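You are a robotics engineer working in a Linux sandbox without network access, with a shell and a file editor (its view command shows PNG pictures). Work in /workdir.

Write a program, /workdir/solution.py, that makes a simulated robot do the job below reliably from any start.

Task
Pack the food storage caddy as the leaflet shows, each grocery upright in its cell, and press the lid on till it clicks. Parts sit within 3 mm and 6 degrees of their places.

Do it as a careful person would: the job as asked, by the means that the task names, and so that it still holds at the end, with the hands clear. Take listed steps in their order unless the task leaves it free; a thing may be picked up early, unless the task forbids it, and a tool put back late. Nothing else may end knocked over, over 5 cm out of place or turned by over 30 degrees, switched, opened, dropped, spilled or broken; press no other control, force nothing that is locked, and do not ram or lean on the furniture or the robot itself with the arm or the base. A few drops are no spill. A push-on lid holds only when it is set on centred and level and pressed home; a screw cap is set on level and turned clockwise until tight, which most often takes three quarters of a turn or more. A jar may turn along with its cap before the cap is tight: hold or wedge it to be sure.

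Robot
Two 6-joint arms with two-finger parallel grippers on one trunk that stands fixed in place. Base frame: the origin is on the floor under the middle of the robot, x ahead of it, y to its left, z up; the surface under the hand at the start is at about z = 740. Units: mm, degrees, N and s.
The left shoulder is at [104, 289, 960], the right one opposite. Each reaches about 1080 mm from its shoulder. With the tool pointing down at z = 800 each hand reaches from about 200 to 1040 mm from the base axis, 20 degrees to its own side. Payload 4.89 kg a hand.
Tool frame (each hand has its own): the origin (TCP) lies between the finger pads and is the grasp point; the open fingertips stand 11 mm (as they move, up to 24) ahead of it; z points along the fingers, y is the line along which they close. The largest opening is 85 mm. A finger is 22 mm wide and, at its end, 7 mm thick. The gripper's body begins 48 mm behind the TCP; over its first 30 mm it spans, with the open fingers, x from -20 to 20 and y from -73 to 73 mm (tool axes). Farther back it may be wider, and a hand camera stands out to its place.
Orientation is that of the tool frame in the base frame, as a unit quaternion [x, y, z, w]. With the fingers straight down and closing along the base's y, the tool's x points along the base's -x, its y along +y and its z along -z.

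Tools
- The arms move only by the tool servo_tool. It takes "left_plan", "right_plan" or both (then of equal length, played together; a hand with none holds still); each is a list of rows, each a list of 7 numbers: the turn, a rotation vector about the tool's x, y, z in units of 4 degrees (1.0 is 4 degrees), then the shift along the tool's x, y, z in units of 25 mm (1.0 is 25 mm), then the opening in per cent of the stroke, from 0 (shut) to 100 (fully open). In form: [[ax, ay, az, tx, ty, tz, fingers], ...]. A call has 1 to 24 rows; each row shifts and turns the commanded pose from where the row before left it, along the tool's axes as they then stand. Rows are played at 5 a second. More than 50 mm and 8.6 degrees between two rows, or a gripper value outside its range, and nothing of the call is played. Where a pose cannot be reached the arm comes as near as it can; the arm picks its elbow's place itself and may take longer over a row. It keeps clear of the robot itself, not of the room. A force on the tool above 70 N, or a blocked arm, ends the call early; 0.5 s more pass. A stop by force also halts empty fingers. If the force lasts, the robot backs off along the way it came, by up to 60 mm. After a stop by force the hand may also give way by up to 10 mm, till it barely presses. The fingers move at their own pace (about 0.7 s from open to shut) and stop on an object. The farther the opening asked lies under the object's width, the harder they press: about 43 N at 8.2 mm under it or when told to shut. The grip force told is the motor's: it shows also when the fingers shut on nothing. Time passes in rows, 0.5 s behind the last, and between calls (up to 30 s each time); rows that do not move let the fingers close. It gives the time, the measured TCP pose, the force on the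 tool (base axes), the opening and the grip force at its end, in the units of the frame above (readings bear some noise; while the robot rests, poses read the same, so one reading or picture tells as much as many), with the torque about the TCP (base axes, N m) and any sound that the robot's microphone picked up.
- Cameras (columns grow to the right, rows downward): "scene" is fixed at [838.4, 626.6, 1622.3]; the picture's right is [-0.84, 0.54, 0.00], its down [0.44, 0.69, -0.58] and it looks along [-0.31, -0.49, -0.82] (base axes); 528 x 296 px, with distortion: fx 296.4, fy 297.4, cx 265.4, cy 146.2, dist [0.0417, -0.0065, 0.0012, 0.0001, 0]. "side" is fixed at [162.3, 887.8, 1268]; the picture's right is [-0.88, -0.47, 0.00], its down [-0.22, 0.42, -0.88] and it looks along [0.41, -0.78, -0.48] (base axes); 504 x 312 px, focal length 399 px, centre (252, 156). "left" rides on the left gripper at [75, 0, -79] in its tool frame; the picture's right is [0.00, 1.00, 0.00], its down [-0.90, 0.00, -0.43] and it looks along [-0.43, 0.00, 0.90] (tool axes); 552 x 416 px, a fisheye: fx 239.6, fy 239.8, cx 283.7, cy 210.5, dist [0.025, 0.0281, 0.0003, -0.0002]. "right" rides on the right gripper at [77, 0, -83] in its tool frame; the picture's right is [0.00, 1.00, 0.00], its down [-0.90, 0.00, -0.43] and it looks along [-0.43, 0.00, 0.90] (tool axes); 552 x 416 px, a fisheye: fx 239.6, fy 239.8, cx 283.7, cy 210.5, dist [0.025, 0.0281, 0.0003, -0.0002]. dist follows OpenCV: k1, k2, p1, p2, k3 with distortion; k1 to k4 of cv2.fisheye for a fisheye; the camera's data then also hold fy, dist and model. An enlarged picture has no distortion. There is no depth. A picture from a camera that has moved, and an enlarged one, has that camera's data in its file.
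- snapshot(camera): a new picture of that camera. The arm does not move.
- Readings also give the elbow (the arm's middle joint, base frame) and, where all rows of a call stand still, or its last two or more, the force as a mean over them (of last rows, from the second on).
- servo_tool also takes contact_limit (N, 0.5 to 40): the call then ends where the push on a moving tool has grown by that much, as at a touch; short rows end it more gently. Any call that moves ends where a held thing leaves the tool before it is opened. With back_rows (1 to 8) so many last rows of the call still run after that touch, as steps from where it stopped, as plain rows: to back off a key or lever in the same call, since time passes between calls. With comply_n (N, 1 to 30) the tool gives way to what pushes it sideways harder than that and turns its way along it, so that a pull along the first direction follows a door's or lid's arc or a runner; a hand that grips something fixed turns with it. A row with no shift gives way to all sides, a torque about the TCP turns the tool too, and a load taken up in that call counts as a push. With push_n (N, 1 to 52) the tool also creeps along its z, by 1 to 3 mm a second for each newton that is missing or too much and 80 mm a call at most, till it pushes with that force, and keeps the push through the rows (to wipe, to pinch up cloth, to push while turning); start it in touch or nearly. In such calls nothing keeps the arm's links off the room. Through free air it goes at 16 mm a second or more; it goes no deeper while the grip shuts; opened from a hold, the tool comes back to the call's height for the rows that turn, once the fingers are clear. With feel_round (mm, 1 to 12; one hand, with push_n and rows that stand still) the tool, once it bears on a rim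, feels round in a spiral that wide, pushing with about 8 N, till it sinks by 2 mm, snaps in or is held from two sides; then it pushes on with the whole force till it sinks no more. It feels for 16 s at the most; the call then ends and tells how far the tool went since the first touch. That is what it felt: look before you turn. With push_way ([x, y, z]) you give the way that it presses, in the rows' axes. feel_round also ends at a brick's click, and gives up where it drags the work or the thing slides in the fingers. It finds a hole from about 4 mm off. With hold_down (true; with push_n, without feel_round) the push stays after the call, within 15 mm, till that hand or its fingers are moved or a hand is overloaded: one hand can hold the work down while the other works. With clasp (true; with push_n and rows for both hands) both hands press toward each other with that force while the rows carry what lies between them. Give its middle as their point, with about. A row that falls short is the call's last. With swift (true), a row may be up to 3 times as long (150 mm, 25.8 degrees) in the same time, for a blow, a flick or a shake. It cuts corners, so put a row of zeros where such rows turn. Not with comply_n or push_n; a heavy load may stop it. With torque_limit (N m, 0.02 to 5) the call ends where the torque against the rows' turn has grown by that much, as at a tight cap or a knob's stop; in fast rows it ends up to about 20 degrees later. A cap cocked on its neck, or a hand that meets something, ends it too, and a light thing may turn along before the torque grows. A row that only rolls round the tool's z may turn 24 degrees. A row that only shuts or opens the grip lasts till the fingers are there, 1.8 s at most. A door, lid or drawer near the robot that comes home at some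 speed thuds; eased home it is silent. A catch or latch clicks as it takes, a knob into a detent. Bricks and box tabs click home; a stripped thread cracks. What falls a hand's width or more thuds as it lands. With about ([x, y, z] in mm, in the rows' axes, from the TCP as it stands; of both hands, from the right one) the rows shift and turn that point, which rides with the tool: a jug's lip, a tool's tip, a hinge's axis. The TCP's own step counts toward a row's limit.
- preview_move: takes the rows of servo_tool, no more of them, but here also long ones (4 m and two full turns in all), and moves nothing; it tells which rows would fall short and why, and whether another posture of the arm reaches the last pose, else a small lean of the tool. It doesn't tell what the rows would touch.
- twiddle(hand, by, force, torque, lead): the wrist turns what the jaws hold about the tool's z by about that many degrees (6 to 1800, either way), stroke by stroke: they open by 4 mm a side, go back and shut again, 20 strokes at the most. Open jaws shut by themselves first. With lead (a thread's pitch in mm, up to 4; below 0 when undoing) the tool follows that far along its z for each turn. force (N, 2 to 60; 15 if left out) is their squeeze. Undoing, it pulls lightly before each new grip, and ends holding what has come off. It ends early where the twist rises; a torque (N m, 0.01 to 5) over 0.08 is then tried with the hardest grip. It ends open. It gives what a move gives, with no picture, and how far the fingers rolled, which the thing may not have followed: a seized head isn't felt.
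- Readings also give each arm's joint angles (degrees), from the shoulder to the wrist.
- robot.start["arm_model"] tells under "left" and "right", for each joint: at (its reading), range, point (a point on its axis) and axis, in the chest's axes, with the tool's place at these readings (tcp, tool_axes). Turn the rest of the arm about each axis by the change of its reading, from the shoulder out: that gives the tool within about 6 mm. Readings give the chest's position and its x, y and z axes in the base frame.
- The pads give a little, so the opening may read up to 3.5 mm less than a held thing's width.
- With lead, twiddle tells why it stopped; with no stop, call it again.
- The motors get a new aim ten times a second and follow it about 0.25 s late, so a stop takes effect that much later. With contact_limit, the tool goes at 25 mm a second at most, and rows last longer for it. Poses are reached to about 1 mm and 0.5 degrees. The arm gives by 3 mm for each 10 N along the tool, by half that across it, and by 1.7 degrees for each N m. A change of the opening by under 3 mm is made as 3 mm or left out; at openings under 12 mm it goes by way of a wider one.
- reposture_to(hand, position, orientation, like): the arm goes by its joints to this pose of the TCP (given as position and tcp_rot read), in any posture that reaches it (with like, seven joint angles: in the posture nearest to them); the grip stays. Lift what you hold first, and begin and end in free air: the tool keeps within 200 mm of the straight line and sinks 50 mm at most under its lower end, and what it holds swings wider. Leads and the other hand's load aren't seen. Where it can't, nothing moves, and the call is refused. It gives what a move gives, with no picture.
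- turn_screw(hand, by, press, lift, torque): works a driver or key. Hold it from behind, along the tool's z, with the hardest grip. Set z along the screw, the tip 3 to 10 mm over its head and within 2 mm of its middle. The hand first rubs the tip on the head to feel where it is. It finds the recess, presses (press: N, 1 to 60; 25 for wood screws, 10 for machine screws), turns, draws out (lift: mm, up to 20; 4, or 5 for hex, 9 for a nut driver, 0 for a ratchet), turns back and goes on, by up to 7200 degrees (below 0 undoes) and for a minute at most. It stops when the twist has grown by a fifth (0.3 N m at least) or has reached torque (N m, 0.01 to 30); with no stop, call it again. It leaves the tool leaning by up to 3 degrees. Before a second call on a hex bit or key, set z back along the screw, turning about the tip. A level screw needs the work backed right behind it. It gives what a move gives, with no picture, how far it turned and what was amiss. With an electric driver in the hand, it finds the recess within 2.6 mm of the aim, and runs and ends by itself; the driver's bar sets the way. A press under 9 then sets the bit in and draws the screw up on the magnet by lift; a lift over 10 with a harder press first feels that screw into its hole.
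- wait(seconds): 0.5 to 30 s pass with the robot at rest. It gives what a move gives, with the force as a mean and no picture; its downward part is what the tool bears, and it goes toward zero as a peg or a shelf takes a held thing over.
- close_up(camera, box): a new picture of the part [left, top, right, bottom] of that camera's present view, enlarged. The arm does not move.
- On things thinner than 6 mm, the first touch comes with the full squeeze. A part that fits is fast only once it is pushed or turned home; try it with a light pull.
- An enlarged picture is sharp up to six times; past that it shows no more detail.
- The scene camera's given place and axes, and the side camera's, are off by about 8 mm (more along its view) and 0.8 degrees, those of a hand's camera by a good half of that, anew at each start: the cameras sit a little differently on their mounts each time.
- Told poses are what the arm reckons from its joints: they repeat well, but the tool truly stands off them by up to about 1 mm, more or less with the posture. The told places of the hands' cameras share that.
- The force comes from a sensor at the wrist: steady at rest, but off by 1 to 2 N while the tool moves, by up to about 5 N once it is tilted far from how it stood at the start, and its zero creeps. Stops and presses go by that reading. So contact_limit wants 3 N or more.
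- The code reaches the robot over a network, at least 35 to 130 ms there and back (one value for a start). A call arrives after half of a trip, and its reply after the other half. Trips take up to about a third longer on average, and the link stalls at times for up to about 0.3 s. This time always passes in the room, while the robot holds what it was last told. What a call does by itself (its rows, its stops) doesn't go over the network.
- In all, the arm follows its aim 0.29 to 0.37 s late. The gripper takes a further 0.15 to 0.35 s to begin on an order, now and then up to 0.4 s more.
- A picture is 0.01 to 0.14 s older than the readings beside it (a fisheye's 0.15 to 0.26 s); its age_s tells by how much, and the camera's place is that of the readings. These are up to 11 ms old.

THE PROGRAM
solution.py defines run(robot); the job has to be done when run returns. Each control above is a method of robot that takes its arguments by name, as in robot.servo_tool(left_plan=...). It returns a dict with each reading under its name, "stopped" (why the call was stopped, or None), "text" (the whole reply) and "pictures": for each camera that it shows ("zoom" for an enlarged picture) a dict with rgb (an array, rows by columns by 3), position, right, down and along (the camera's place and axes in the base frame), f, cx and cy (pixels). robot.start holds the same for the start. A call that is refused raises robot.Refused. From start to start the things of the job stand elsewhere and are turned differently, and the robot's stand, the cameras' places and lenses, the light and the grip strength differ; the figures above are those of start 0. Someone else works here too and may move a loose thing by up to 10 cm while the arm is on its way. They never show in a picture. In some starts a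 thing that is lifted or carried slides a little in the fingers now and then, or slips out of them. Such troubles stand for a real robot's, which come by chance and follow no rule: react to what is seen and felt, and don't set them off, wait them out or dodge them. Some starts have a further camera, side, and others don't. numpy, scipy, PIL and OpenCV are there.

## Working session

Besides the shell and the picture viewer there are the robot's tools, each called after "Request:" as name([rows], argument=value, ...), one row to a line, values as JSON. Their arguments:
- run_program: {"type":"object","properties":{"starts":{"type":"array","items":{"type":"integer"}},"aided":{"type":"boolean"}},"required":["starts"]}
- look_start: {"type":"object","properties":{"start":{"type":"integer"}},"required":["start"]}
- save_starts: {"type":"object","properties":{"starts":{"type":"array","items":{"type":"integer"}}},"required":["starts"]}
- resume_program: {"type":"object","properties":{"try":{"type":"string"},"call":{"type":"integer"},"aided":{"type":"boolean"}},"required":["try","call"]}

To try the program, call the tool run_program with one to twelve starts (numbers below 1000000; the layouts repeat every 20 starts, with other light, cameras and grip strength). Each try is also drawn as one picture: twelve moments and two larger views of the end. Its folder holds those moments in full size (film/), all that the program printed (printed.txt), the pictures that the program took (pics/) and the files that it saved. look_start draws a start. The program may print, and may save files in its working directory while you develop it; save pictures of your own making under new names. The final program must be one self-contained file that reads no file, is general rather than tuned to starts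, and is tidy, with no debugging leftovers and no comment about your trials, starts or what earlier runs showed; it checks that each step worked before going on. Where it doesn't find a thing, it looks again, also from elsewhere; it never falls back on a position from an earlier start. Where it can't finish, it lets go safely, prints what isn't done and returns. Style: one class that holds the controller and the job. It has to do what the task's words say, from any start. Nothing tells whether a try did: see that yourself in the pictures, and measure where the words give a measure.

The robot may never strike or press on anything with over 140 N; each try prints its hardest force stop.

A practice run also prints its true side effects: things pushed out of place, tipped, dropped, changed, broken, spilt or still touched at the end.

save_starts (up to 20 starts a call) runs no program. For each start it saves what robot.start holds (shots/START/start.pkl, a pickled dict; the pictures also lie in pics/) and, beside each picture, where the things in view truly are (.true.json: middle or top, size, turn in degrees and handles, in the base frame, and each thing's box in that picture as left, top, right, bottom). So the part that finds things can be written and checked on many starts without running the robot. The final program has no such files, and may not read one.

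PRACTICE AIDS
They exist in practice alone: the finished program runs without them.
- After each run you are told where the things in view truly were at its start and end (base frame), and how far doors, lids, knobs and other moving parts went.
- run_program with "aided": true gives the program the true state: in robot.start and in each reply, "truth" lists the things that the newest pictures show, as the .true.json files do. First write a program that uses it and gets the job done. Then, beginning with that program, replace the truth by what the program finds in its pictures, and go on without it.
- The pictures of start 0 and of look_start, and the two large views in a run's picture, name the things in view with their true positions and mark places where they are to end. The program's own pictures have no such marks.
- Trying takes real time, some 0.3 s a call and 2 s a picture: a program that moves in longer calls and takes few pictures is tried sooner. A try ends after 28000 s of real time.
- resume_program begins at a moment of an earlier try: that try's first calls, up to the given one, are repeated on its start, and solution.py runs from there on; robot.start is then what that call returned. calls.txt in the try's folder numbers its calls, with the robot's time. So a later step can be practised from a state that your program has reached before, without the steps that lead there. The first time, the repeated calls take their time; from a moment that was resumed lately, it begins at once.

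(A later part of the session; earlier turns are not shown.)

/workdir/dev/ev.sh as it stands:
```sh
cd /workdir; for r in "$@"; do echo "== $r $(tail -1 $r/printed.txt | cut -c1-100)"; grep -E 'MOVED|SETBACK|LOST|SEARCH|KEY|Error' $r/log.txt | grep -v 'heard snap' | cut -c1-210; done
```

Request:
run_program(starts=[3,5,7,8,9,10,11,12,13,14,15,18], aided=true)

```text
start 3: the program ran to its end; ended at 565 s after 388 calls; force stops 0; side effects: none; picture: runs/010_start3/film.png
truly, at the start (base frame, mm): storage caddy middle [671.0, 39.0, 770.0], turned -17.0 degrees; long partition middle [796.0, 286.0, 780.0], turned -101.0 degrees; short partition middle [761.0, 293.0, 780.0], turned -101.0 degrees; short partition middle [727.0, 300.0, 780.0], turned -101.0 degrees; tomato paste can middle [621.0, -115.0, 783.0], turned -7.0 degrees; tomato paste can middle [681.0, -315.0, 783.0], turned -29.0 degrees; saltine stack middle [788.0, -327.0, 783.0], turned 165.0 degrees; saltine stack middle [516.0, -177.0, 783.0], turned -167.0 degrees; salsa jar middle [724.0, -133.0, 780.0], turned -73.0 degrees; salsa jar middle [497.0, 18.0, 780.0], turned 49.0 degrees; caddy lid middle [523.0, 304.0, 777.0], turned -31.0 degrees; partition block middle [759.0, 293.0, 748.0], turned -101.0 degrees; medium sauce bottle middle [605.0, 493.0, 799.0], turned -115.0 degrees; hot sauce bottle middle [687.0, 493.0, 799.0], turned -105.0 degrees; sardine tin middle [562.0, -385.0, 750.0], turned -2.0 degrees; mild sauce bottle middle [769.0, 493.0, 799.0], turned -80.0 degrees
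truly, at the end (base frame, mm): storage caddy middle [671.0, 39.0, 770.0], turned -17.0 degrees; long partition middle [670.0, 40.0, 779.0], turned 163.0 degrees; short partition middle [702.0, 30.0, 779.0], turned -107.0 degrees; short partition middle [638.0, 50.0, 779.0], turned -107.0 degrees; tomato paste can middle [621.0, -115.0, 783.0], turned -7.0 degrees; tomato paste can middle [681.0, -315.0, 783.0], turned -29.0 degrees; saltine stack middle [849.0, -290.0, 783.0], turned 166.0 degrees; saltine stack middle [485.0, -225.0, 764.0], turned 79.0 degrees; salsa jar middle [724.0, -133.0, 780.0], turned -73.0 degrees; salsa jar middle [497.0, 18.0, 780.0], turned 49.0 degrees; caddy lid middle [523.0, 304.0, 777.0], turned -31.0 degrees; sardine tin middle [562.0, -385.0, 750.0], turned -2.0 degrees; yellow mailer left lid wing middle [599.0, -575.0, 741.0], turned to 0.0 degrees (shut 90.0, open 0.0); price ticket middle [532.0, 575.0, 770.0], turned -90.0 degrees; price ticket middle [532.0, 497.0, 770.0], turned -90.0 degrees; mild sauce bottle middle [605.0, 575.0, 799.0], turned -55.0 degrees
truly, parts that move: yellow mailer left outer wall turns from 90 (shut) to 0 (open) degrees: 0 at the start, 0 to 0 on the way, 0 at the end; yellow mailer left wall top turns from 90 (shut) to 0 (open) degrees: 0 at the start, 0 to 0 on the way, 0 at the end; yellow mailer left back ear turns from 90 (shut) to 0 (open) degrees: 0 at the start, 0 to 0 on the way, 0 at the end; yellow mailer left inner wall turns from 90 (shut) to 0 (open) degrees: 0 at the start, 0 to 0 on the way, 0 at the end; yellow mailer left front ear turns from 90 (shut) to 0 (open) degrees: -0 at the start, -0 to -0 on the way, -0 at the end; yellow mailer left lid wing turns from 90 (shut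) to 0 (open) degrees: 0 at the start, 0 to 0 on the way, 0 at the end; yellow mailer front wall turns from 90 (shut) to 0 (open) degrees: 0 at the start, 0 to 0 on the way, 0 at the end
Setback: the saltine stack slipped out of the fingers.
Looking for the saltine stack.
Setback: the saltine stack cannot be found.
Looking for the saltine stack.
Setback: the saltine stack cannot be found.
Looking for the saltine stack.
Setback: the right hand was stopped: out of reach.
   ~~~~~~~~~~~~^^^^^^^
  File "solution.py", line 686, in confirm
    self.search(thing)
    ~~~~~~~~~~~^^^^^^^
  File "solution.py", line 964, in search
    if s.nsearch > 3: raise KeyError('too many searches')
                      ^^^^^^^^^^^^^^^^^^^^^^^^^^^^^^^^^^^
KeyError: 'too many searches'

start 5: the program ran to its end; ended at 515 s after 347 calls; force stops 0; side effects: none; picture: runs/010_start5/film.png
truly, at the start (base frame, mm): storage caddy middle [528.0, -1.0, 770.0], turned 95.0 degrees; long partition middle [738.0, 246.0, 780.0], turned -91.0 degrees; short partition middle [703.0, 246.0, 780.0], turned -91.0 degrees; short partition middle [668.0, 247.0, 780.0], turned -91.0 degrees; tomato paste can middle [742.0, -282.0, 783.0], turned 79.0 degrees; tomato paste can middle [638.0, -202.0, 783.0], turned -156.0 degrees; saltine stack middle [396.0, -294.0, 783.0], turned -87.0 degrees; saltine stack middle [787.0, -155.0, 783.0], turned -50.0 degrees; salsa jar middle [739.0, -23.0, 780.0], turned 23.0 degrees; salsa jar middle [553.0, -310.0, 780.0], turned 82.0 degrees; caddy lid middle [500.0, 262.0, 777.0], turned -71.0 degrees; partition block middle [702.0, 246.0, 748.0], turned -91.0 degrees; hot sauce bottle middle [687.0, 443.0, 799.0], turned -105.0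 degrees; medium sauce bottle middle [605.0, 443.0, 799.0], turned -115.0 degrees; mild sauce bottle middle [769.0, 443.0, 799.0], turned -80.0 degrees; price ticket middle [532.0, 447.0, 770.0], turned -90.0 degrees
truly, at the end (base frame, mm): storage caddy middle [528.0, 0.0, 770.0], turned 95.0 degrees; long partition middle [528.0, -1.0, 779.0], turned 95.0 degrees; short partition middle [531.0, -34.0, 779.0], turned -175.0 degrees; short partition middle [525.0, 33.0, 779.0], turned -175.0 degrees; tomato paste can middle [567.0, -65.0, 787.0], turned 39.0 degrees; tomato paste can middle [501.0, -68.0, 787.0], turned -105.0 degrees; saltine stack middle [562.0, 2.0, 787.0], turned -85.0 degrees; saltine stack middle [497.0, -3.0, 787.0], turned -85.0 degrees; salsa jar middle [556.0, 68.0, 784.0], turned 73.0 degrees; salsa jar middle [488.0, 64.0, 784.0], turned 42.0 degrees; caddy lid middle [528.0, 0.0, 828.0], turned -85.0 degrees; price ticket middle [532.0, 525.0, 770.0], turned -90.0 degrees; price ticket middle [532.0, 603.0, 770.0], turned -90.0 degrees; mild sauce bottle middle [605.0, 525.0, 799.0], turned -55.0 degrees; hot sauce bottle middle [605.0, 607.0, 799.0], turned -45.0 degrees; price ticket middle [532.0, 447.0, 770.0], turned -90.0 degrees
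truly, parts that move: yellow mailer left wall top turns from 90 (shut) to 0 (open) degrees: 0 at the start, 0 to 0 on the way, 0 at the end; yellow mailer left inner wall turns from 90 (shut) to 0 (open) degrees: 0 at the start, 0 to 0 on the way, 0 at the end; yellow mailer left outer wall turns from 90 (shut) to 0 (open) degrees: 0 at the start, 0 to 0 on the way, 0 at the end; yellow mailer left back ear turns from 90 (shut) to 0 (open) degrees: 0 at the start, 0 to 0 on the way, 0 at the end; yellow mailer left front ear turns from 90 (shut) to 0 (open) degrees: -0 at the start, -0 to -0 on the way, -0 at the end; yellow mailer left lid wing turns from 90 (shut) to 0 (open) degrees: 0 at the start, 0 to 0 on the way, 0 at the end
Setback: the short partition slipped out of the fingers.
The caddy is packed and its lid has clicked.

start 7: the program ran to its end; ended at 504 s after 366 calls; force stops 0; side effects: none; picture: runs/010_start7/film.png
truly, at the start (base frame, mm): storage caddy middle [401.0, -64.0, 770.0], turned -94.0 degrees; long partition middle [728.0, 180.0, 780.0], turned -72.0 degrees; short partition middle [695.0, 170.0, 780.0], turned -72.0 degrees; short partition middle [661.0, 159.0, 780.0], turned -72.0 degrees; tomato paste can middle [696.0, -388.0, 783.0], turned -153.0 degrees; tomato paste can middle [482.0, -362.0, 783.0], turned -73.0 degrees; saltine stack middle [420.0, -249.0, 783.0], turned -7.0 degrees; saltine stack middle [615.0, -127.0, 783.0], turned -108.0 degrees; salsa jar middle [727.0, -133.0, 780.0], turned -165.0 degrees; salsa jar middle [617.0, -24.0, 780.0], turned 50.0 degrees; caddy lid middle [435.0, 209.0, 777.0], turned -98.0 degrees; partition block middle [693.0, 169.0, 748.0],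 turned -72.0 degrees; sardine tin middle [512.0, -485.0, 750.0], turned -2.0 degrees; hot sauce bottle middle [637.0, 393.0, 799.0], turned -105.0 degrees; medium sauce bottle middle [555.0, 393.0, 799.0], turned -115.0 degrees; mild sauce bottle middle [719.0, 393.0, 799.0], turned -80.0 degrees
truly, at the end (base frame, mm): storage caddy middle [402.0, -63.0, 770.0], turned -94.0 degrees; long partition middle [402.0, -63.0, 779.0], turned 86.0 degrees; short partition middle [405.0, -30.0, 779.0], turned -4.0 degrees; short partition middle [400.0, -96.0, 779.0], turned -4.0 degrees; tomato paste can middle [440.0, 2.0, 787.0], turned -113.0 degrees; tomato paste can middle [373.0, 4.0, 787.0], turned -122.0 degrees; saltine stack middle [368.0, -61.0, 787.0], turned -5.0 degrees; saltine stack middle [436.0, -66.0, 787.0], turned -94.0 degrees; salsa jar middle [364.0, -128.0, 784.0], turned -124.0 degrees; salsa jar middle [430.0, -132.0, 784.0], turned 1.0 degrees; caddy lid middle [402.0, -63.0, 828.0], turned -94.0 degrees; hot sauce bottle middle [555.0, 557.0, 799.0], turned -45.0 degrees; price ticket middle [482.0, 553.0, 770.0], turned -90.0 degrees; mild sauce bottle middle [555.0, 475.0, 799.0], turned -55.0 degrees; price ticket middle [482.0, 475.0, 770.0], turned -90.0 degrees; mild sauce bottle middle [637.0, 557.0, 799.0], turned -140.0 degrees
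truly, parts that move: yellow mailer left inner wall turns from 90 (shut) to 0 (open) degrees: 0 at the start, 0 to 0 on the way, 0 at the end; yellow mailer left back ear turns from 90 (shut) to 0 (open) degrees: 0 at the start, 0 to 0 on the way, 0 at the end; yellow mailer left wall top turns from 90 (shut) to 0 (open) degrees: 0 at the start, 0 to 0 on the way, 0 at the end; yellow mailer left outer wall turns from 90 (shut) to 0 (open) degrees: 0 at the start, 0 to 0 on the way, 0 at the end
Looking for the can.
Setback: the can was not where it had been.
The caddy is packed and its lid has clicked.

start 8: the program ran to its end; ended at 497 s after 338 calls; force stops 0; side effects: none; picture: runs/010_start8/film.png
truly, at the start (base frame, mm): storage caddy middle [616.0, -135.0, 770.0], turned -104.0 degrees; long partition middle [798.0, 154.0, 780.0], turned -97.0 degrees; short partition middle [764.0, 159.0, 780.0], turned -97.0 degrees; short partition middle [729.0, 164.0, 780.0], turned -97.0 degrees; tomato paste can middle [775.0, -207.0, 783.0], turned 159.0 degrees; tomato paste can middle [784.0, -450.0, 783.0], turned -165.0 degrees; saltine stack middle [514.0, -352.0, 783.0], turned 169.0 degrees; saltine stack middle [703.0, -313.0, 783.0], turned 120.0 degrees; salsa jar middle [448.0, -92.0, 780.0], turned 84.0 degrees; salsa jar middle [436.0, -184.0, 780.0], turned 57.0 degrees; caddy lid middle [453.0, 113.0, 777.0], turned -150.0 degrees; hot sauce bottle middle [687.0, 343.0, 799.0], turned -105.0 degrees; medium sauce bottle middle [605.0, 343.0, 799.0], turned -115.0 degrees; mild sauce bottle middle [769.0, 343.0, 799.0], turned -80.0 degrees; partition block middle [762.0, 159.0, 748.0], turned -97.0 degrees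; price ticket middle [532.0, 347.0, 770.0], turned -90.0 degrees
truly, at the end (base frame, mm): storage caddy middle [616.0, -135.0, 770.0], turned -104.0 degrees; long partition middle [616.0, -134.0, 779.0], turned -104.0 degrees; short partition middle [624.0, -102.0, 779.0], turned 166.0 degrees; short partition middle [608.0, -167.0, 779.0], turned 166.0 degrees; tomato paste can middle [666.0, -78.0, 787.0], turned -170.0 degrees; tomato paste can middle [601.0, -64.0, 787.0], turned 132.0 degrees; saltine stack middle [584.0, -127.0, 787.0], turned 166.0 degrees; saltine stack middle [649.0, -144.0, 787.0], turned 76.0 degrees; salsa jar middle [568.0, -192.0, 784.0], turned 85.0 degrees; salsa jar middle [633.0, -208.0, 784.0], turned -2.0 degrees; caddy lid middle [616.0, -135.0, 828.0], turned -103.0 degrees; price ticket middle [532.0, 503.0, 770.0], turned -90.0 degrees; hot sauce bottle middle [605.0, 507.0, 799.0], turned -45.0 degrees; price ticket middle [532.0, 425.0, 770.0], turned -90.0 degrees; mild sauce bottle middle [605.0, 425.0, 799.0], turned -55.0 degrees; sardine tin middle [562.0, -535.0, 750.0], turned -2.0 degrees
truly, parts that move: yellow mailer left inner wall turns from 90 (shut) to 0 (open) degrees: 0 at the start, 0 to 0 on the way, 0 at the end; yellow mailer left wall top turns from 90 (shut) to 0 (open) degrees: 0 at the start, 0 to 0 on the way, 0 at the end; yellow mailer left outer wall turns from 90 (shut) to 0 (open) degrees: 0 at the start, 0 to 0 on the way, 0 at the end; yellow mailer left back ear turns from 90 (shut) to 0 (open) degrees: 0 at the start, 0 to 0 on the way, 0 at the end; yellow mailer left lid wing turns from 90 (shut) to 0 (open) degrees: 0 at the start, 0 to 0 on the way, 0 at the end
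The caddy is packed and its lid has clicked.

start 9: the program ran to its end; ended at 538 s after 340 calls; force stops 0; side effects: none; picture: runs/010_start9/film.png
truly, at the start (base frame, mm): storage caddy middle [582.0, -8.0, 770.0], turned -99.0 degrees; long partition middle [806.0, 287.0, 780.0], turned -86.0 degrees; short partition middle [771.0, 285.0, 780.0], turned -86.0 degrees; short partition middle [736.0, 282.0, 780.0], turned -86.0 degrees; tomato paste can middle [431.0, 9.0, 783.0], turned 145.0 degrees; tomato paste can middle [772.0, 25.0, 783.0], turned -75.0 degrees; saltine stack middle [582.0, -346.0, 783.0], turned 115.0 degrees; saltine stack middle [534.0, -198.0, 783.0], turned -172.0 degrees; salsa jar middle [688.0, -208.0, 780.0], turned -28.0 degrees; salsa jar middle [802.0, -368.0, 780.0], turned 83.0 degrees; caddy lid middle [497.0, 235.0, 777.0], turned -176.0 degrees; hot sauce bottle middle [687.0, 443.0, 799.0], turned -105.0 degrees; medium sauce bottle middle [605.0, 443.0, 799.0], turned -115.0 degrees; mild sauce bottle middle [769.0, 443.0, 799.0], turned -80.0 degrees; partition block middle [769.0, 285.0, 748.0], turned -86.0 degrees; price ticket middle [532.0, 447.0, 770.0], turned -90.0 degrees
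truly, at the end (base frame, mm): storage caddy middle [582.0, -10.0, 770.0], turned -99.0 degrees; long partition middle [582.0, -10.0, 779.0], turned 81.0 degrees; short partition middle [587.0, 23.0, 779.0], turned -9.0 degrees; short partition middle [576.0, -43.0, 779.0], turned -9.0 degrees; tomato paste can middle [560.0, 61.0, 787.0], turned 90.0 degrees; tomato paste can middle [626.0, 52.0, 787.0], turned -40.0 degrees; saltine stack middle [615.0, -16.0, 787.0], turned 81.0 degrees; saltine stack middle [549.0, -3.0, 787.0], turned 171.0 degrees; salsa jar middle [604.0, -81.0, 784.0], turned -82.0 degrees; salsa jar middle [538.0, -72.0, 784.0], turned 119.0 degrees; caddy lid middle [582.0, -10.0, 828.0], turned -99.0 degrees; price ticket middle [532.0, 525.0, 770.0], turned -90.0 degrees; price ticket middle [532.0, 603.0, 770.0], turned -90.0 degrees; mild sauce bottle middle [605.0, 525.0, 799.0], turned -55.0 degrees; hot sauce bottle middle [605.0, 607.0, 799.0], turned -45.0 degrees; price ticket middle [532.0, 447.0, 770.0], turned -90.0 degrees
truly, parts that move: yellow mailer left wall top turns from 90 (shut) to 0 (open) degrees: 0 at the start, 0 to 0 on the way, 0 at the end; yellow mailer left inner wall turns from 90 (shut) to 0 (open) degrees: 0 at the start, 0 to 0 on the way, 0 at the end; yellow mailer left outer wall turns from 90 (shut) to 0 (open) degrees: 0 at the start, 0 to 0 on the way, 0 at the end; yellow mailer left back ear turns from 90 (shut) to 0 (open) degrees: 0 at the start, 0 to 0 on the way, 0 at the end; yellow mailer left front ear turns from 90 (shut) to 0 (open) degrees: -0 at the start, -0 to -0 on the way, -0 at the end; yellow mailer left lid wing turns from 90 (shut) to 0 (open) degrees: 0 at the start, 0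 to 0 on the way, 0 at the end
The caddy is packed and its lid has clicked.

start 10: the program ran to its end; ended at 505 s after 346 calls; force stops 0; side effects: none; picture: runs/010_start10/film.png
truly, at the start (base frame, mm): storage caddy middle [742.0, 109.0, 770.0], turned -9.0 degrees; long partition middle [899.0, 333.0, 780.0], turned -93.0 degrees; short partition middle [864.0, 335.0, 780.0], turned -93.0 degrees; short partition middle [829.0, 337.0, 780.0], turned -93.0 degrees; tomato paste can middle [607.0, -37.0, 783.0], turned -102.0 degrees; tomato paste can middle [836.0, -254.0, 783.0], turned 106.0 degrees; saltine stack middle [499.0, -132.0, 783.0], turned -43.0 degrees; saltine stack middle [645.0, -227.0, 783.0], turned -78.0 degrees; salsa jar middle [814.0, -27.0, 780.0], turned -43.0 degrees; salsa jar middle [741.0, -149.0, 780.0], turned 157.0 degrees; caddy lid middle [595.0, 348.0, 777.0], turned 62.0 degrees; price ticket middle [632.0, 547.0, 770.0], turned -90.0 degrees; sardine tin middle [662.0, -335.0, 750.0], turned -2.0 degrees; medium sauce bottle middle [705.0, 543.0, 799.0], turned -115.0 degrees; yellow mailer left inner wall middle [514.0, -436.0, 741.0], turned to 0.0 degrees (shut 90.0, open 0.0); price ticket middle [632.0, 625.0, 770.0], turned -90.0 degrees
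truly, at the end (base frame, mm): storage caddy middle [743.0, 110.0, 770.0], turned -9.0 degrees; long partition middle [743.0, 110.0, 779.0], turned 171.0 degrees; short partition middle [776.0, 105.0, 779.0], turned -99.0 degrees; short partition middle [710.0, 115.0, 779.0], turned -99.0 degrees; tomato paste can middle [673.0, 88.0, 787.0], turned -65.0 degrees; tomato paste can middle [683.0, 152.0, 787.0], turned 53.0 degrees; saltine stack middle [739.0, 76.0, 787.0], turned 81.0 degrees; saltine stack middle [748.0, 142.0, 787.0], turned -9.0 degrees; salsa jar middle [815.0, 132.0, 784.0], turned -52.0 degrees; salsa jar middle [805.0, 67.0, 784.0], turned 133.0 degrees; caddy lid middle [743.0, 110.0, 828.0], turned -9.0 degrees; yellow mailer left front ear middle [422.0, -513.0, 741.0], turned to -0.0 degrees (shut 90.0, open 0.0); yellow mailer left outer wall middle [514.0, -505.0, 741.0], turned to 0.0 degrees (shut 90.0, open 0.0); yellow mailer front wall middle [421.0, -640.0, 741.0], turned to 0.0 degrees (shut 90.0, open 0.0); yellow mailer middle [514.0, -640.0, 741.0], turned -90.0 degrees; price ticket middle [632.0, 547.0, 770.0], turned -90.0 degrees
truly, parts that move: yellow mailer left inner wall turns from 90 (shut) to 0 (open) degrees: 0 at the start, 0 to 0 on the way, 0 at the end; yellow mailer left front ear turns from 90 (shut) to 0 (open) degrees: -0 at the start, -0 to -0 on the way, -0 at the end; yellow mailer left outer wall turns from 90 (shut) to 0 (open) degrees: 0 at the start, 0 to 0 on the way, 0 at the end; yellow mailer front wall turns from 90 (shut) to 0 (open) degrees: 0 at the start, 0 to 0 on the way, 0 at the end; yellow mailer left wall top turns from 90 (shut) to 0 (open) degrees: 0 at the start, 0 to 0 on the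 way, 0 at the end; yellow mailer left back ear turns from 90 (shut) to 0 (open) degrees: 0 at the start, 0 to 0 on the way, 0 at the end; yellow mailer left lid wing turns from 90 (shut) to 0 (open) degrees: 0 at the start, 0 to 0 on the way, 0 at the end
The caddy is packed and its lid has clicked.

start 11: the program ran to its end; ended at 539 s after 371 calls; force stops 0; side effects: none; picture: runs/010_start11/film.png
truly, at the start (base frame, mm): storage caddy middle [536.0, -179.0, 770.0], turned 82.0 degrees; long partition middle [843.0, 112.0, 780.0], turned -86.0 degrees; short partition middle [808.0, 110.0, 780.0], turned -86.0 degrees; short partition middle [773.0, 108.0, 780.0], turned -86.0 degrees; tomato paste can middle [737.0, -65.0, 783.0], turned 47.0 degrees; tomato paste can middle [745.0, -315.0, 783.0], turned 14.0 degrees; saltine stack middle [743.0, -441.0, 783.0], turned 48.0 degrees; saltine stack middle [746.0, -204.0, 783.0], turned 172.0 degrees; salsa jar middle [582.0, -343.0, 780.0], turned -112.0 degrees; salsa jar middle [836.0, -453.0, 780.0], turned 7.0 degrees; caddy lid middle [529.0, 116.0, 777.0], turned -143.0 degrees; sardine tin middle [612.0, -535.0, 750.0], turned -2.0 degrees; medium sauce bottle middle [655.0, 343.0, 799.0], turned -115.0 degrees; partition block middle [807.0, 110.0, 748.0], turned -86.0 degrees; price ticket middle [582.0, 347.0, 770.0], turned -90.0 degrees; hot sauce bottle middle [737.0, 343.0, 799.0], turned -105.0 degrees
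truly, at the end (base frame, mm): storage caddy middle [537.0, -179.0, 770.0], turned 82.0 degrees; long partition middle [537.0, -180.0, 779.0], turned 82.0 degrees; short partition middle [541.0, -146.0, 779.0], turned -8.0 degrees; short partition middle [532.0, -213.0, 779.0], turned -8.0 degrees; tomato paste can middle [496.0, -241.0, 787.0], turned 84.0 degrees; tomato paste can middle [562.0, -251.0, 787.0], turned -39.0 degrees; saltine stack middle [505.0, -175.0, 787.0], turned 83.0 degrees; saltine stack middle [570.0, -183.0, 787.0], turned 173.0 degrees; salsa jar middle [513.0, -108.0, 784.0], turned -120.0 degrees; salsa jar middle [578.0, -118.0, 784.0], turned 44.0 degrees; caddy lid middle [537.0, -179.0, 828.0], turned -98.0 degrees; price ticket middle [582.0, 503.0, 770.0], turned -90.0 degrees; yellow mailer left inner wall middle [464.0, -636.0, 741.0], turned to 0.0 degrees (shut 90.0, open 0.0); hot sauce bottle middle [655.0, 507.0, 799.0], turned -45.0 degrees; yellow mailer left wall top middle [464.0, -670.0, 741.0], turned to 0.0 degrees (shut 90.0, open 0.0); price ticket middle [582.0, 425.0, 770.0], turned -90.0 degrees
truly, parts that move: yellow mailer left inner wall turns from 90 (shut) to 0 (open) degrees: 0 at the start, 0 to 0 on the way, 0 at the end; yellow mailer left wall top turns from 90 (shut) to 0 (open) degrees: 0 at the start, 0 to 0 on the way, 0 at the end; yellow mailer left outer wall turns from 90 (shut) to 0 (open) degrees: 0 at the start, 0 to 0 on the way, 0 at the end; yellow mailer left front ear turns from 90 (shut) to 0 (open) degrees: -0 at the start, -0 to -0 on the way, -0 at the end; yellow mailer left lid wing turns from 90 (shut) to 0 (open) degrees: 0 at the start, 0 to 0 on the way, 0 at the end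; yellow mailer left back ear turns from 90 (shut) to 0 (open) degrees: 0 at the start, 0 to 0 on the way, 0 at the end
Setback: the jar does not sit in its place.
The caddy is packed and its lid has clicked.

start 12: the program ran to its end; ended at 737 s after 514 calls; force stops 0; side effects: none; picture: runs/010_start12/film.png
truly, at the start (base frame, mm): storage caddy middle [740.0, 21.0, 770.0], turned -178.0 degrees; long partition middle [797.0, 220.0, 780.0], turned -100.0 degrees; short partition middle [763.0, 226.0, 780.0], turned -100.0 degrees; short partition middle [728.0, 232.0, 780.0], turned -100.0 degrees; tomato paste can middle [566.0, -217.0, 783.0], turned 74.0 degrees; tomato paste can middle [771.0, -160.0, 783.0], turned 2.0 degrees; saltine stack middle [664.0, -137.0, 783.0], turned 157.0 degrees; saltine stack middle [795.0, -305.0, 783.0], turned 13.0 degrees; salsa jar middle [561.0, 46.0, 780.0], turned 121.0 degrees; salsa jar middle [692.0, -276.0, 780.0], turned -16.0 degrees; caddy lid middle [531.0, 251.0, 777.0], turned -116.0 degrees; sardine tin middle [612.0, -385.0, 750.0], turned -2.0 degrees; partition block middle [761.0, 226.0, 748.0], turned -100.0 degrees; medium sauce bottle middle [655.0, 493.0, 799.0], turned -115.0 degrees; price ticket middle [582.0, 497.0, 770.0], turned -90.0 degrees; hot sauce bottle middle [737.0, 493.0, 799.0], turned -105.0 degrees
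truly, at the end (base frame, mm): storage caddy middle [739.0, 22.0, 770.0], turned -177.0 degrees; long partition middle [739.0, 22.0, 779.0], turned -177.0 degrees; short partition middle [772.0, 24.0, 779.0], turned 93.0 degrees; short partition middle [706.0, 20.0, 779.0], turned 93.0 degrees; tomato paste can middle [805.0, 59.0, 787.0], turned 122.0 degrees; tomato paste can middle [809.0, -8.0, 787.0], turned -40.0 degrees; saltine stack middle [737.0, 56.0, 787.0], turned 93.0 degrees; saltine stack middle [739.0, -10.0, 787.0], turned -87.0 degrees; salsa jar middle [674.0, -15.0, 784.0], turned 169.0 degrees; salsa jar middle [670.0, 52.0, 784.0], turned -57.0 degrees; caddy lid middle [591.0, 184.0, 786.0], turned -131.0 degrees; partition block middle [761.0, 226.0, 748.0], turned -100.0 degrees; leaflet middle [965.0, 61.0, 873.0], turned -92.0 degrees; price ticket middle [582.0, 575.0, 770.0], turned -90.0 degrees; price ticket middle [582.0, 497.0, 770.0], turned -90.0 degrees; price ticket middle [582.0, 653.0, 770.0], turned -90.0 degrees
truly, parts that move: yellow mailer left outer wall turns from 90 (shut) to 0 (open) degrees: 0 at the start, 0 to 0 on the way, 0 at the end; yellow mailer left wall top turns from 90 (shut) to 0 (open) degrees: 0 at the start, 0 to 0 on the way, 0 at the end; yellow mailer left inner wall turns from 90 (shut) to 0 (open) degrees: 0 at the start, 0 to 0 on the way, 0 at the end; yellow mailer left front ear turns from 90 (shut) to 0 (open) degrees: -0 at the start, -0 to -0 on the way, -0 at the end; yellow mailer left back ear turns from 90 (shut) to 0 (open) degrees: 0 at the start, 0 to 0 on the way, 0 at the end; yellow mailer left lid wing turns from 90 (shut) to 0 (open) degrees: 0 at the start, 0 to 0 on the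 way, 0 at the end
Looking for the caddy.
Setback: the caddy was not where it had been.
Setback: the lid slipped out of the fingers.
Looking for the lid.
Setback: the lid cannot be found.
Looking for the lid.
Setback: the lid cannot be found.
   ~~~~~~~~~~~~^^^^^^^
  File "solution.py", line 686, in confirm
    self.search(thing)
    ~~~~~~~~~~~^^^^^^^
  File "solution.py", line 964, in search
    if s.nsearch > 3: raise KeyError('too many searches')
                      ^^^^^^^^^^^^^^^^^^^^^^^^^^^^^^^^^^^
KeyError: 'too many searches'

start 13: the program ran to its end; ended at 525 s after 359 calls; force stops 0; side effects: none; picture: runs/010_start13/film.png
truly, at the start (base frame, mm): storage caddy middle [519.0, 13.0, 770.0], turned 174.0 degrees; long partition middle [726.0, 264.0, 780.0], turned -85.0 degrees; short partition middle [692.0, 261.0, 780.0], turned -85.0 degrees; short partition middle [657.0, 258.0, 780.0], turned -85.0 degrees; tomato paste can middle [376.0, -231.0, 783.0], turned -76.0 degrees; tomato paste can middle [563.0, -190.0, 783.0], turned -150.0 degrees; saltine stack middle [692.0, -237.0, 783.0], turned 118.0 degrees; saltine stack middle [698.0, -61.0, 783.0], turned 165.0 degrees; salsa jar middle [698.0, 23.0, 780.0], turned 147.0 degrees; salsa jar middle [454.0, -155.0, 780.0], turned 100.0 degrees; caddy lid middle [392.0, 234.0, 777.0], turned -98.0 degrees; hot sauce bottle middle [637.0, 443.0, 799.0], turned -105.0 degrees; mild sauce bottle middle [719.0, 443.0, 799.0], turned -80.0 degrees; partition block middle [690.0, 261.0, 748.0], turned -85.0 degrees; medium sauce bottle middle [555.0, 443.0, 799.0], turned -115.0 degrees; sardine tin middle [512.0, -435.0, 750.0], turned -2.0 degrees
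truly, at the end (base frame, mm): storage caddy middle [520.0, 13.0, 770.0], turned 174.0 degrees; long partition middle [521.0, 12.0, 779.0], turned -6.0 degrees; short partition middle [554.0, 9.0, 779.0], turned 84.0 degrees; short partition middle [487.0, 16.0, 779.0], turned 84.0 degrees; tomato paste can middle [588.0, 40.0, 787.0], turned -37.0 degrees; tomato paste can middle [581.0, -28.0, 787.0], turned 157.0 degrees; saltine stack middle [525.0, 46.0, 787.0], turned 174.0 degrees; saltine stack middle [517.0, -20.0, 787.0], turned 174.0 degrees; salsa jar middle [457.0, 53.0, 784.0], turned 97.0 degrees; salsa jar middle [449.0, -13.0, 784.0], turned 139.0 degrees; caddy lid middle [520.0, 13.0, 828.0], turned 174.0 degrees; mild sauce bottle middle [555.0, 525.0, 799.0], turned -55.0 degrees; hot sauce bottle middle [555.0, 607.0, 799.0], turned -45.0 degrees; price ticket middle [482.0, 525.0, 770.0], turned -90.0 degrees; price ticket middle [482.0, 603.0, 770.0], turned -90.0 degrees; medium sauce bottle middle [555.0, 443.0, 799.0], turned -115.0 degrees
truly, parts that move: yellow mailer left back ear turns from 90 (shut) to 0 (open) degrees: 0 at the start, 0 to 0 on the way, 0 at the end; yellow mailer left wall top turns from 90 (shut) to 0 (open) degrees: 0 at the start, 0 to 0 on the way, 0 at the end; yellow mailer left inner wall turns from 90 (shut) to 0 (open) degrees: 0 at the start, 0 to 0 on the way, 0 at the end; yellow mailer left outer wall turns from 90 (shut) to 0 (open) degrees: 0 at the start, 0 to 0 on the way, 0 at the end
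Setback: the lid did not click.
The caddy is packed and its lid has clicked.

start 14: the program ran to its end; ended at 562 s after 377 calls; force stops 0; side effects: none; picture: runs/010_start14/film.png
truly, at the start (base frame, mm): storage caddy middle [551.0, -45.0, 770.0], turned -91.0 degrees; long partition middle [761.0, 96.0, 780.0], turned -86.0 degrees; short partition middle [726.0, 94.0, 780.0], turned -86.0 degrees; short partition middle [691.0, 92.0, 780.0], turned -86.0 degrees; tomato paste can middle [397.0, -19.0, 783.0], turned 3.0 degrees; tomato paste can middle [446.0, -201.0, 783.0], turned 7.0 degrees; saltine stack middle [333.0, -211.0, 783.0], turned -121.0 degrees; saltine stack middle [406.0, -109.0, 783.0], turned -44.0 degrees; salsa jar middle [687.0, -100.0, 780.0], turned 73.0 degrees; salsa jar middle [763.0, -316.0, 780.0], turned -59.0 degrees; caddy lid middle [520.0, 227.0, 777.0], turned -88.0 degrees; hot sauce bottle middle [637.0, 393.0, 799.0], turned -105.0 degrees; mild sauce bottle middle [719.0, 393.0, 799.0], turned -80.0 degrees; medium sauce bottle middle [555.0, 393.0, 799.0], turned -115.0 degrees; medium sauce bottle middle [637.0, 475.0, 799.0], turned -30.0 degrees; hot sauce bottle middle [719.0, 475.0, 799.0], turned -15.0 degrees
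truly, at the end (base frame, mm): storage caddy middle [552.0, -45.0, 770.0], turned -91.0 degrees; long partition middle [552.0, -45.0, 779.0], turned 89.0 degrees; short partition middle [553.0, -11.0, 779.0], turned -1.0 degrees; short partition middle [552.0, -78.0, 779.0], turned -1.0 degrees; tomato paste can middle [520.0, 21.0, 787.0], turned -43.0 degrees; tomato paste can middle [586.0, 22.0, 787.0], turned 52.0 degrees; saltine stack middle [518.0, -44.0, 787.0], turned -91.0 degrees; saltine stack middle [585.0, -45.0, 787.0], turned -91.0 degrees; salsa jar middle [584.0, -111.0, 784.0], turned 27.0 degrees; salsa jar middle [517.0, -112.0, 784.0], turned -14.0 degrees; caddy lid middle [552.0, -45.0, 828.0], turned 89.0 degrees; hot sauce bottle middle [555.0, 557.0, 799.0], turned -45.0 degrees; mild sauce bottle middle [555.0, 475.0, 799.0], turned -55.0 degrees; price ticket middle [482.0, 475.0, 770.0], turned -90.0 degrees; mild sauce bottle middle [637.0, 557.0, 799.0], turned -140.0 degrees; sardine tin middle [512.0, -485.0, 750.0], turned -2.0 degrees
truly, parts that move: yellow mailer left inner wall turns from 90 (shut) to 0 (open) degrees: 0 at the start, 0 to 0 on the way, 0 at the end; yellow mailer left back ear turns from 90 (shut) to 0 (open) degrees: 0 at the start, 0 to 0 on the way, 0 at the end; yellow mailer left wall top turns from 90 (shut) to 0 (open) degrees: 0 at the start, 0 to 0 on the way, 0 at the end; yellow mailer left outer wall turns from 90 (shut) to 0 (open) degrees: 0 at the start, 0 to 0 on the way, 0 at the end
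Setback: the long partition slipped out of the fingers.
Looking for the jar.
Setback: the jar was not where it had been.
The caddy is packed and its lid has clicked.

start 15: the program ran to its end; ended at 606 s after 404 calls; force stops 0; side effects: none; picture: runs/010_start15/film.png
truly, at the start (base frame, mm): storage caddy middle [777.0, 124.0, 770.0], turned 176.0 degrees; long partition middle [910.0, 332.0, 780.0], turned -87.0 degrees; short partition middle [875.0, 330.0, 780.0], turned -87.0 degrees; short partition middle [840.0, 328.0, 780.0], turned -87.0 degrees; tomato paste can middle [721.0, -203.0, 783.0], turned 23.0 degrees; tomato paste can middle [830.0, -190.0, 783.0], turned 14.0 degrees; saltine stack middle [524.0, 70.0, 783.0], turned -43.0 degrees; saltine stack middle [588.0, -133.0, 783.0], turned -77.0 degrees; salsa jar middle [801.0, -43.0, 780.0], turned -95.0 degrees; salsa jar middle [829.0, -303.0, 780.0], turned 107.0 degrees; caddy lid middle [610.0, 315.0, 777.0], turned -165.0 degrees; medium sauce bottle middle [705.0, 493.0, 799.0], turned -115.0 degrees; price ticket middle [632.0, 497.0, 770.0], turned -90.0 degrees; hot sauce bottle middle [787.0, 493.0, 799.0], turned -105.0 degrees; mild sauce bottle middle [705.0, 575.0, 799.0], turned -55.0 degrees; price ticket middle [632.0, 575.0, 770.0], turned -90.0 degrees
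truly, at the end (base frame, mm): storage caddy middle [777.0, 124.0, 770.0], turned 176.0 degrees; long partition middle [777.0, 124.0, 779.0], turned -4.0 degrees; short partition middle [743.0, 126.0, 779.0], turned 86.0 degrees; short partition middle [810.0, 122.0, 779.0], turned 86.0 degrees; tomato paste can middle [844.0, 153.0, 787.0], turned 80.0 degrees; tomato paste can middle [842.0, 86.0, 787.0], turned -84.0 degrees; saltine stack middle [775.0, 90.0, 787.0], turned 86.0 degrees; saltine stack middle [779.0, 158.0, 787.0], turned -4.0 degrees; salsa jar middle [712.0, 161.0, 784.0], turned -144.0 degrees; salsa jar middle [709.0, 95.0, 784.0], turned 149.0 degrees; caddy lid middle [777.0, 124.0, 828.0], turned 177.0 degrees; yellow mailer left front ear middle [423.0, -562.0, 741.0], turned to -0.0 degrees (shut 90.0, open 0.0); yellow mailer left outer wall middle [514.0, -555.0, 741.0], turned to 0.0 degrees (shut 90.0, open 0.0); yellow mailer left wall top middle [514.0, -520.0, 741.0], turned to 0.0 degrees (shut 90.0, open 0.0); yellow mailer left inner wall middle [514.0, -486.0, 741.0], turned to 0.0 degrees (shut 90.0, open 0.0); price ticket middle [632.0, 575.0, 770.0], turned -90.0 degrees
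truly, parts that move: yellow mailer left front ear turns from 90 (shut) to 0 (open) degrees: -0 at the start, -0 to -0 on the way, -0 at the end; yellow mailer left outer wall turns from 90 (shut) to 0 (open) degrees: 0 at the start, 0 to 0 on the way, 0 at the end; yellow mailer left wall top turns from 90 (shut) to 0 (open) degrees: 0 at the start, 0 to 0 on the way, 0 at the end; yellow mailer left inner wall turns from 90 (shut) to 0 (open) degrees: 0 at the start, 0 to 0 on the way, 0 at the end; yellow mailer front wall turns from 90 (shut) to 0 (open) degrees: 0 at the start, 0 to 0 on the way, 0 at the end; yellow mailer left lid wing turns from 90 (shut) to 0 (open) degrees: 0 at the start, 0 to 0 on the way, 0 at the end; yellow mailer left back ear turns from 90 (shut) to 0 (open) degrees: 0 at the start, 0 to 0 on the way, 0 at the end
Setback: the saltine stack slipped out of the fingers.
Setback: the can is left for the other hand.
Setback: the can slipped out of the fingers.
Looking for the can.
Setback: the can was not where it had been.
The caddy is packed and its lid has clicked.

start 18: the program ran to its end; ended at 162 s after 110 calls; force stops 0; side effects: none; picture: runs/010_start18/film.png
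truly, at the start (base frame, mm): storage caddy middle [678.0, 5.0, 770.0], turned 174.0 degrees; long partition middle [805.0, 283.0, 780.0], turned -96.0 degrees; short partition middle [770.0, 287.0, 780.0], turned -96.0 degrees; short partition middle [735.0, 290.0, 780.0], turned -96.0 degrees; tomato paste can middle [508.0, 48.0, 783.0], turned 114.0 degrees; tomato paste can middle [813.0, -272.0, 783.0], turned 55.0 degrees; saltine stack middle [642.0, -139.0, 783.0], turned 134.0 degrees; saltine stack middle [406.0, -11.0, 783.0], turned 168.0 degrees; salsa jar middle [731.0, -130.0, 780.0], turned -71.0 degrees; salsa jar middle [658.0, -335.0, 780.0], turned -132.0 degrees; caddy lid middle [569.0, 245.0, 777.0], turned 139.0 degrees; medium sauce bottle middle [605.0, 443.0, 799.0], turned -115.0 degrees; price ticket middle [532.0, 447.0, 770.0], turned -90.0 degrees; hot sauce bottle middle [687.0, 443.0, 799.0], turned -105.0 degrees; sardine tin middle [562.0, -435.0, 750.0], turned -2.0 degrees; mild sauce bottle middle [605.0, 525.0, 799.0], turned -55.0 degrees
truly, at the end (base frame, mm): storage caddy middle [678.0, 5.0, 770.0], turned 174.0 degrees; long partition middle [799.0, 284.0, 780.0], turned -96.0 degrees; short partition middle [770.0, 287.0, 780.0], turned -96.0 degrees; short partition middle [735.0, 290.0, 780.0], turned -96.0 degrees; tomato paste can middle [508.0, 48.0, 783.0], turned 114.0 degrees; tomato paste can middle [813.0, -272.0, 783.0], turned 55.0 degrees; saltine stack middle [642.0, -139.0, 783.0], turned 134.0 degrees; saltine stack middle [406.0, -11.0, 783.0], turned 168.0 degrees; salsa jar middle [731.0, -130.0, 780.0], turned -71.0 degrees; salsa jar middle [658.0, -335.0, 780.0], turned -132.0 degrees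; caddy lid middle [569.0, 245.0, 777.0], turned 139.0 degrees; price ticket middle [532.0, 525.0, 770.0], turned -90.0 degrees; price ticket middle [532.0, 603.0, 770.0], turned -90.0 degrees; mild sauce bottle middle [605.0, 525.0, 799.0], turned -55.0 degrees; hot sauce bottle middle [605.0, 607.0, 799.0], turned -45.0 degrees; price ticket middle [532.0, 447.0, 770.0], turned -90.0 degrees
truly, parts that move: yellow mailer left wall top turns from 90 (shut) to 0 (open) degrees: 0 at the start, 0 to 0 on the way, 0 at the end; yellow mailer left inner wall turns from 90 (shut) to 0 (open) degrees: 0 at the start, 0 to 0 on the way, 0 at the end; yellow mailer left outer wall turns from 90 (shut) to 0 (open) degrees: 0 at the start, 0 to 0 on the way, 0 at the end; yellow mailer left back ear turns from 90 (shut) to 0 (open) degrees: 0 at the start, 0 to 0 on the way, 0 at the end; yellow mailer left front ear turns from 90 (shut) to 0 (open) degrees: -0 at the start, -0 to -0 on the way, -0 at the end
Setback: the long partition slipped out of the fingers.
Setback: the left hand was stopped: stopped in row 6 (left hand): the force on the tool changed by as much as was asked; the commanded pose now lies on the row's line, as far along as the tool got.
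Setback: the left hand was stopped: stopped in row 5 (left hand): the force on the tool changed by as much as was asked; the commanded pose now lies on the row's line, as far along as the tool got.
Setback: the left hand was stopped: stopped in row 5 (left hand): the force on the tool changed by as much as was asked; the commanded pose now lies on the row's line, as far along as the tool got.
Setback: the left hand was stopped: stopped in row 5 (left hand): the force on the tool changed by as much as was asked; the commanded pose now lies on the row's line, as far along as the tool got.
Setback: the left hand was stopped: stopped in row 6 (left hand): the force on the tool changed by as much as was asked; the commanded pose now lies on the row's line, as far along as the tool got.
Setback: the left hand was stopped: stopped in row 6 (left hand): the force on the tool changed by as much as was asked; the commanded pose now lies on the row's line, as far along as the tool got.
Setback: the left hand was stopped: stopped in row 5 (left hand): the force on the tool changed by as much as was asked; the commanded pose now lies on the row's line, as far along as the tool got.
Stopped: the long partition could not be put in its place. Not done: long partition, short partition, short partition, saltine stack, saltine stack, can, can, jar, jar, lid.
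```

```bash
cd /workdir; sh dev/ev.sh runs/010_start{3,5,7,11,12,13,14,15,18} | sed 's/stopped in row/row/; s/the force on the tool changed.*/force/' | cut -c1-200 | grep -v 'tilt 0 nearest before [0-9]* tool at .* 8[0-9][0-9]\.[0-9]*\]$' | head -90
```

```text
== runs/010_start3 
[146]    KEY heard thud
[146]    LOST [ 516.64 -177.34  947.95] [ 516.7 -177.3  948. ] row 4 (left hand): the held thing left the tool; the commanded pose is now the measured one 39.2 thud
[146] SETBACK the saltine stack slipped out of the fingers
[147]    MOVED saltine stack [ 485. -225.  764.] yaw 79.0 tilt 90 nearest before 60 tool at [ 516.7 -177.3  948. ]
[148] SEARCH saltine stack [ 516.54 -177.32  740.  ] [([788.0, -327.0, 783.0], 165.0, 0), ([485.0, -225.0, 764.0], 79.0, 90)]
[225] SEARCHED saltine stack [ 516.54 -177.32  740.  ] 13.439746457824448 [([788.0, -327.0, 783.0], 165.0, 0), ([485.0, -225.0, 764.0], 79.0, 90)]
[225] SETBACK the saltine stack cannot be found
[227] SEARCH saltine stack [ 516.54 -177.32  740.  ] [([788.0, -327.0, 783.0], 165.0, 0), ([485.0, -225.0, 764.0], 79.0, 90)]
[306] SEARCHED saltine stack [ 516.54 -177.32  740.  ] 13.439746457824448 [([788.0, -327.0, 783.0], 165.0, 0), ([485.0, -225.0, 764.0], 79.0, 90)]
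[306] SETBACK the saltine stack cannot be found
[308] SEARCH saltine stack [ 516.54 -177.32  740.  ] [([788.0, -327.0, 783.0], 165.0, 0), ([485.0, -225.0, 764.0], 79.0, 90)]
[384] SEARCHED saltine stack [260. 468. 740.] 3.0000000000000004 [([788.0, -327.0, 783.0], 165.0, 0), ([485.0, -225.0, 764.0], 79.0, 90)]
[384] SETBACK the right hand was stopped: out of reach
[387]    MOVED saltine stack [ 849. -290.  783.] yaw 166.0 tilt 0 nearest before 71 tool at [ 784.  -325.5  919.1]
[388] SEARCH saltine stack [ 787.2  -327.03  739.99] [([849.0, -290.0, 783.0], 166.0, 0), ([485.0, -225.0, 764.0], 79.0, 90)]
    if s.nsearch > 3: raise KeyError('too many searches')
KeyError: 'too many searches'
== runs/010_start5 The caddy is packed and its lid has clicked.
[88]    LOST [700.71 246.89 843.74] [700.8 246.4 844.5] row 2 (left hand): the held thing left the tool; the commanded pose is now the measured one 0.0 None
[88] SETBACK the short partition slipped out of the fingers
[197]    MOVED saltine stack [496.  -3. 790.] yaw -85.0 tilt 1 nearest before 66 tool at [493.1  -3.7 868.3]
== runs/010_start7 The caddy is packed and its lid has clicked.
[103]    MOVED short partition [403. -30. 782.] yaw -4.0 tilt 0 nearest before 320 tool at [402.7 -30.5 885. ]
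[130]    MOVED short partition [398. -98. 783.] yaw -4.0 tilt 1 nearest before 68 tool at [399.  -98.  883.5]
[230]    MOVED tomato paste can [ 684. -300.  783.] yaw -153.0 tilt 0 nearest before 89 tool at [ 695.1 -383.8  917.2]
[231] SEARCH can [ 695.85 -387.72  739.98] [([684.0, -300.0, 783.0], -153.0, 0), ([372.0, 4.0, 787.0], -122.0, 0)]
[248] SEARCHED can [ 683.77 -299.52  739.72] 1.5888257238456676 [([684.0, -300.0, 783.0], -153.0, 0), ([372.0, 4.0, 787.0], -122.0, 0)]
[248] SETBACK the can was not where it had been
== runs/010_start11 The caddy is packed and its lid has clicked.
[282] SETBACK the jar does not sit in its place
== runs/010_start12 
[93] SEARCH caddy [759.31  22.28 740.01] [([740.0, 21.0, 770.0], -178.0, 0), ([531.0, 251.0, 777.0], -116.0, 0)]
[109] SEARCHED caddy [741.19  21.6  739.62] -177.4424072128974 [([740.0, 21.0, 770.0], -178.0, 0), ([531.0, 251.0, 777.0], -116.0, 0)]
[109] SETBACK the caddy was not where it had been
[151]    MOVED short partition [705.  20. 779.] yaw 93.0 tilt 0 nearest before 68 tool at [705.9  20.5 871. ]
[343]    MOVED caddy lid [591. 184. 786.] yaw -131.0 tilt 7 nearest before 90 tool at [532.  250.3 944.8]
[343]    LOST [738.99  22.47 944.54] [642.8 127.9 943.6] row 5 (right hand): the held thing left the tool; the commanded pose is now the measured one 4.3 None
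[343] SETBACK the lid slipped out of the fingers
[345] SEARCH lid [643.   127.79 740.  ] [([591.0, 184.0, 786.0], -131.0, 7)]
[426] SEARCHED lid [643.   127.79 740.  ] 31.465466093661764 [([591.0, 184.0, 786.0], -131.0, 7)]
[426] SETBACK the lid cannot be found
[428] SEARCH lid [643.   127.79 740.  ] [([591.0, 184.0, 786.0], -131.0, 7)]
[512] SEARCHED lid [643.   127.79 740.  ] 31.465466093661764 [([591.0, 184.0, 786.0], -131.0, 7)]
[512] SETBACK the lid cannot be found
[514] SEARCH lid [643.   127.79 740.  ] [([591.0, 184.0, 786.0], -131.0, 7)]
    if s.nsearch > 3: raise KeyError('too many searches')
KeyError: 'too many searches'
== runs/010_start13 The caddy is packed and its lid has clicked.
[337] SETBACK the lid did not click
== runs/010_start14 The caddy is packed and its lid has clicked.
[60]    LOST [759.7   96.63 948.74] [760.3  97.  929.2] row 4 (left hand): the held thing left the tool; the commanded pose is now the measured one 0.0 None
[60] SETBACK the long partition slipped out of the fingers
[268]    MOVED salsa jar [ 703. -166.  780.] yaw 73.0 tilt 0 nearest before 68 tool at [685.9 -97.9 916.8]
[269] SEARCH jar [686.45 -99.52 739.5 ] [([703.0, -166.0, 780.0], 73.0, 0), ([763.0, -316.0, 780.0], -59.0, 0)]
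[286] SEARCHED jar [ 703.08 -164.79  739.61] 0.010056682793245548 [([703.0, -166.0, 780.0], 73.0, 0), ([763.0, -316.0, 780.0], -59.0, 0)]
[286] SETBACK the jar was not where it had been
== runs/010_start15 The caddy is packed and its lid has clicked.
[148]    LOST [ 588.53 -132.64  947.95] [ 589.  -133.5  942.1] row 4 (left hand): the held thing left the tool; the commanded pose is now the measured one 39.2 None
[148] SETBACK the saltine stack slipped out of the fingers
[251] SETBACK the can is left for the other hand
[263]    MOVED tomato paste can [638. -21. 783.] yaw -36.0 tilt 0 nearest before 188 tool at [458.9 -80.  949. ]
[263]    KEY heard thud
[263]    LOST [840.86  86.36 947.48] [717.9  33.2 948.8] row 7 (left hand): the held thing left the tool; the commanded pose is now the measured one 41.2 thud
[263] SETBACK the can slipped out of the fingers
[265] SEARCH can [718.12  32.79 740.  ] [([844.0, 153.0, 787.0], 80.0, 0), ([638.0, -21.0, 783.0], -36.0, 0)]
[281] SEARCHED can [637.81 -20.85 740.2 ] -0.19532728270982752 [([844.0, 153.0, 787.0], 80.0, 0), ([638.0, -21.0, 783.0], -36.0, 0)]
[281] SETBACK the can was not where it had been
== runs/010_start18 Stopped: the long partition could not be put in its place. Not done: long partition, short partition
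[60]    LOST [803.62 284.3  948.74] [804.  284.7 935. ] row 4 (left hand): the held thing left the tool; the commanded pose is now the measured one 0.0 None
[60] SETBACK the long partition slipped out of the fingers
[61]    MOVED long partition [799. 284. 780.] yaw -96.0 tilt 8 nearest before 6 tool at [804.  284.7 935. ]
[66] SETBACK the left hand was stopped: row 6 (left hand): force
[73] SETBACK the left hand was stopped: row 5 (left hand): force
[80] SETBACK the left hand was stopped: row 5 (left hand): force
[87] SETBACK the left hand was stopped: row 5 (left hand): force
[94] SETBACK the left hand was stopped: row 6 (left hand): force
[101] SETBACK the left hand was stopped: row 6 (left hand): force
[108] SETBACK the left hand was stopped: row 5 (left hand): force
```

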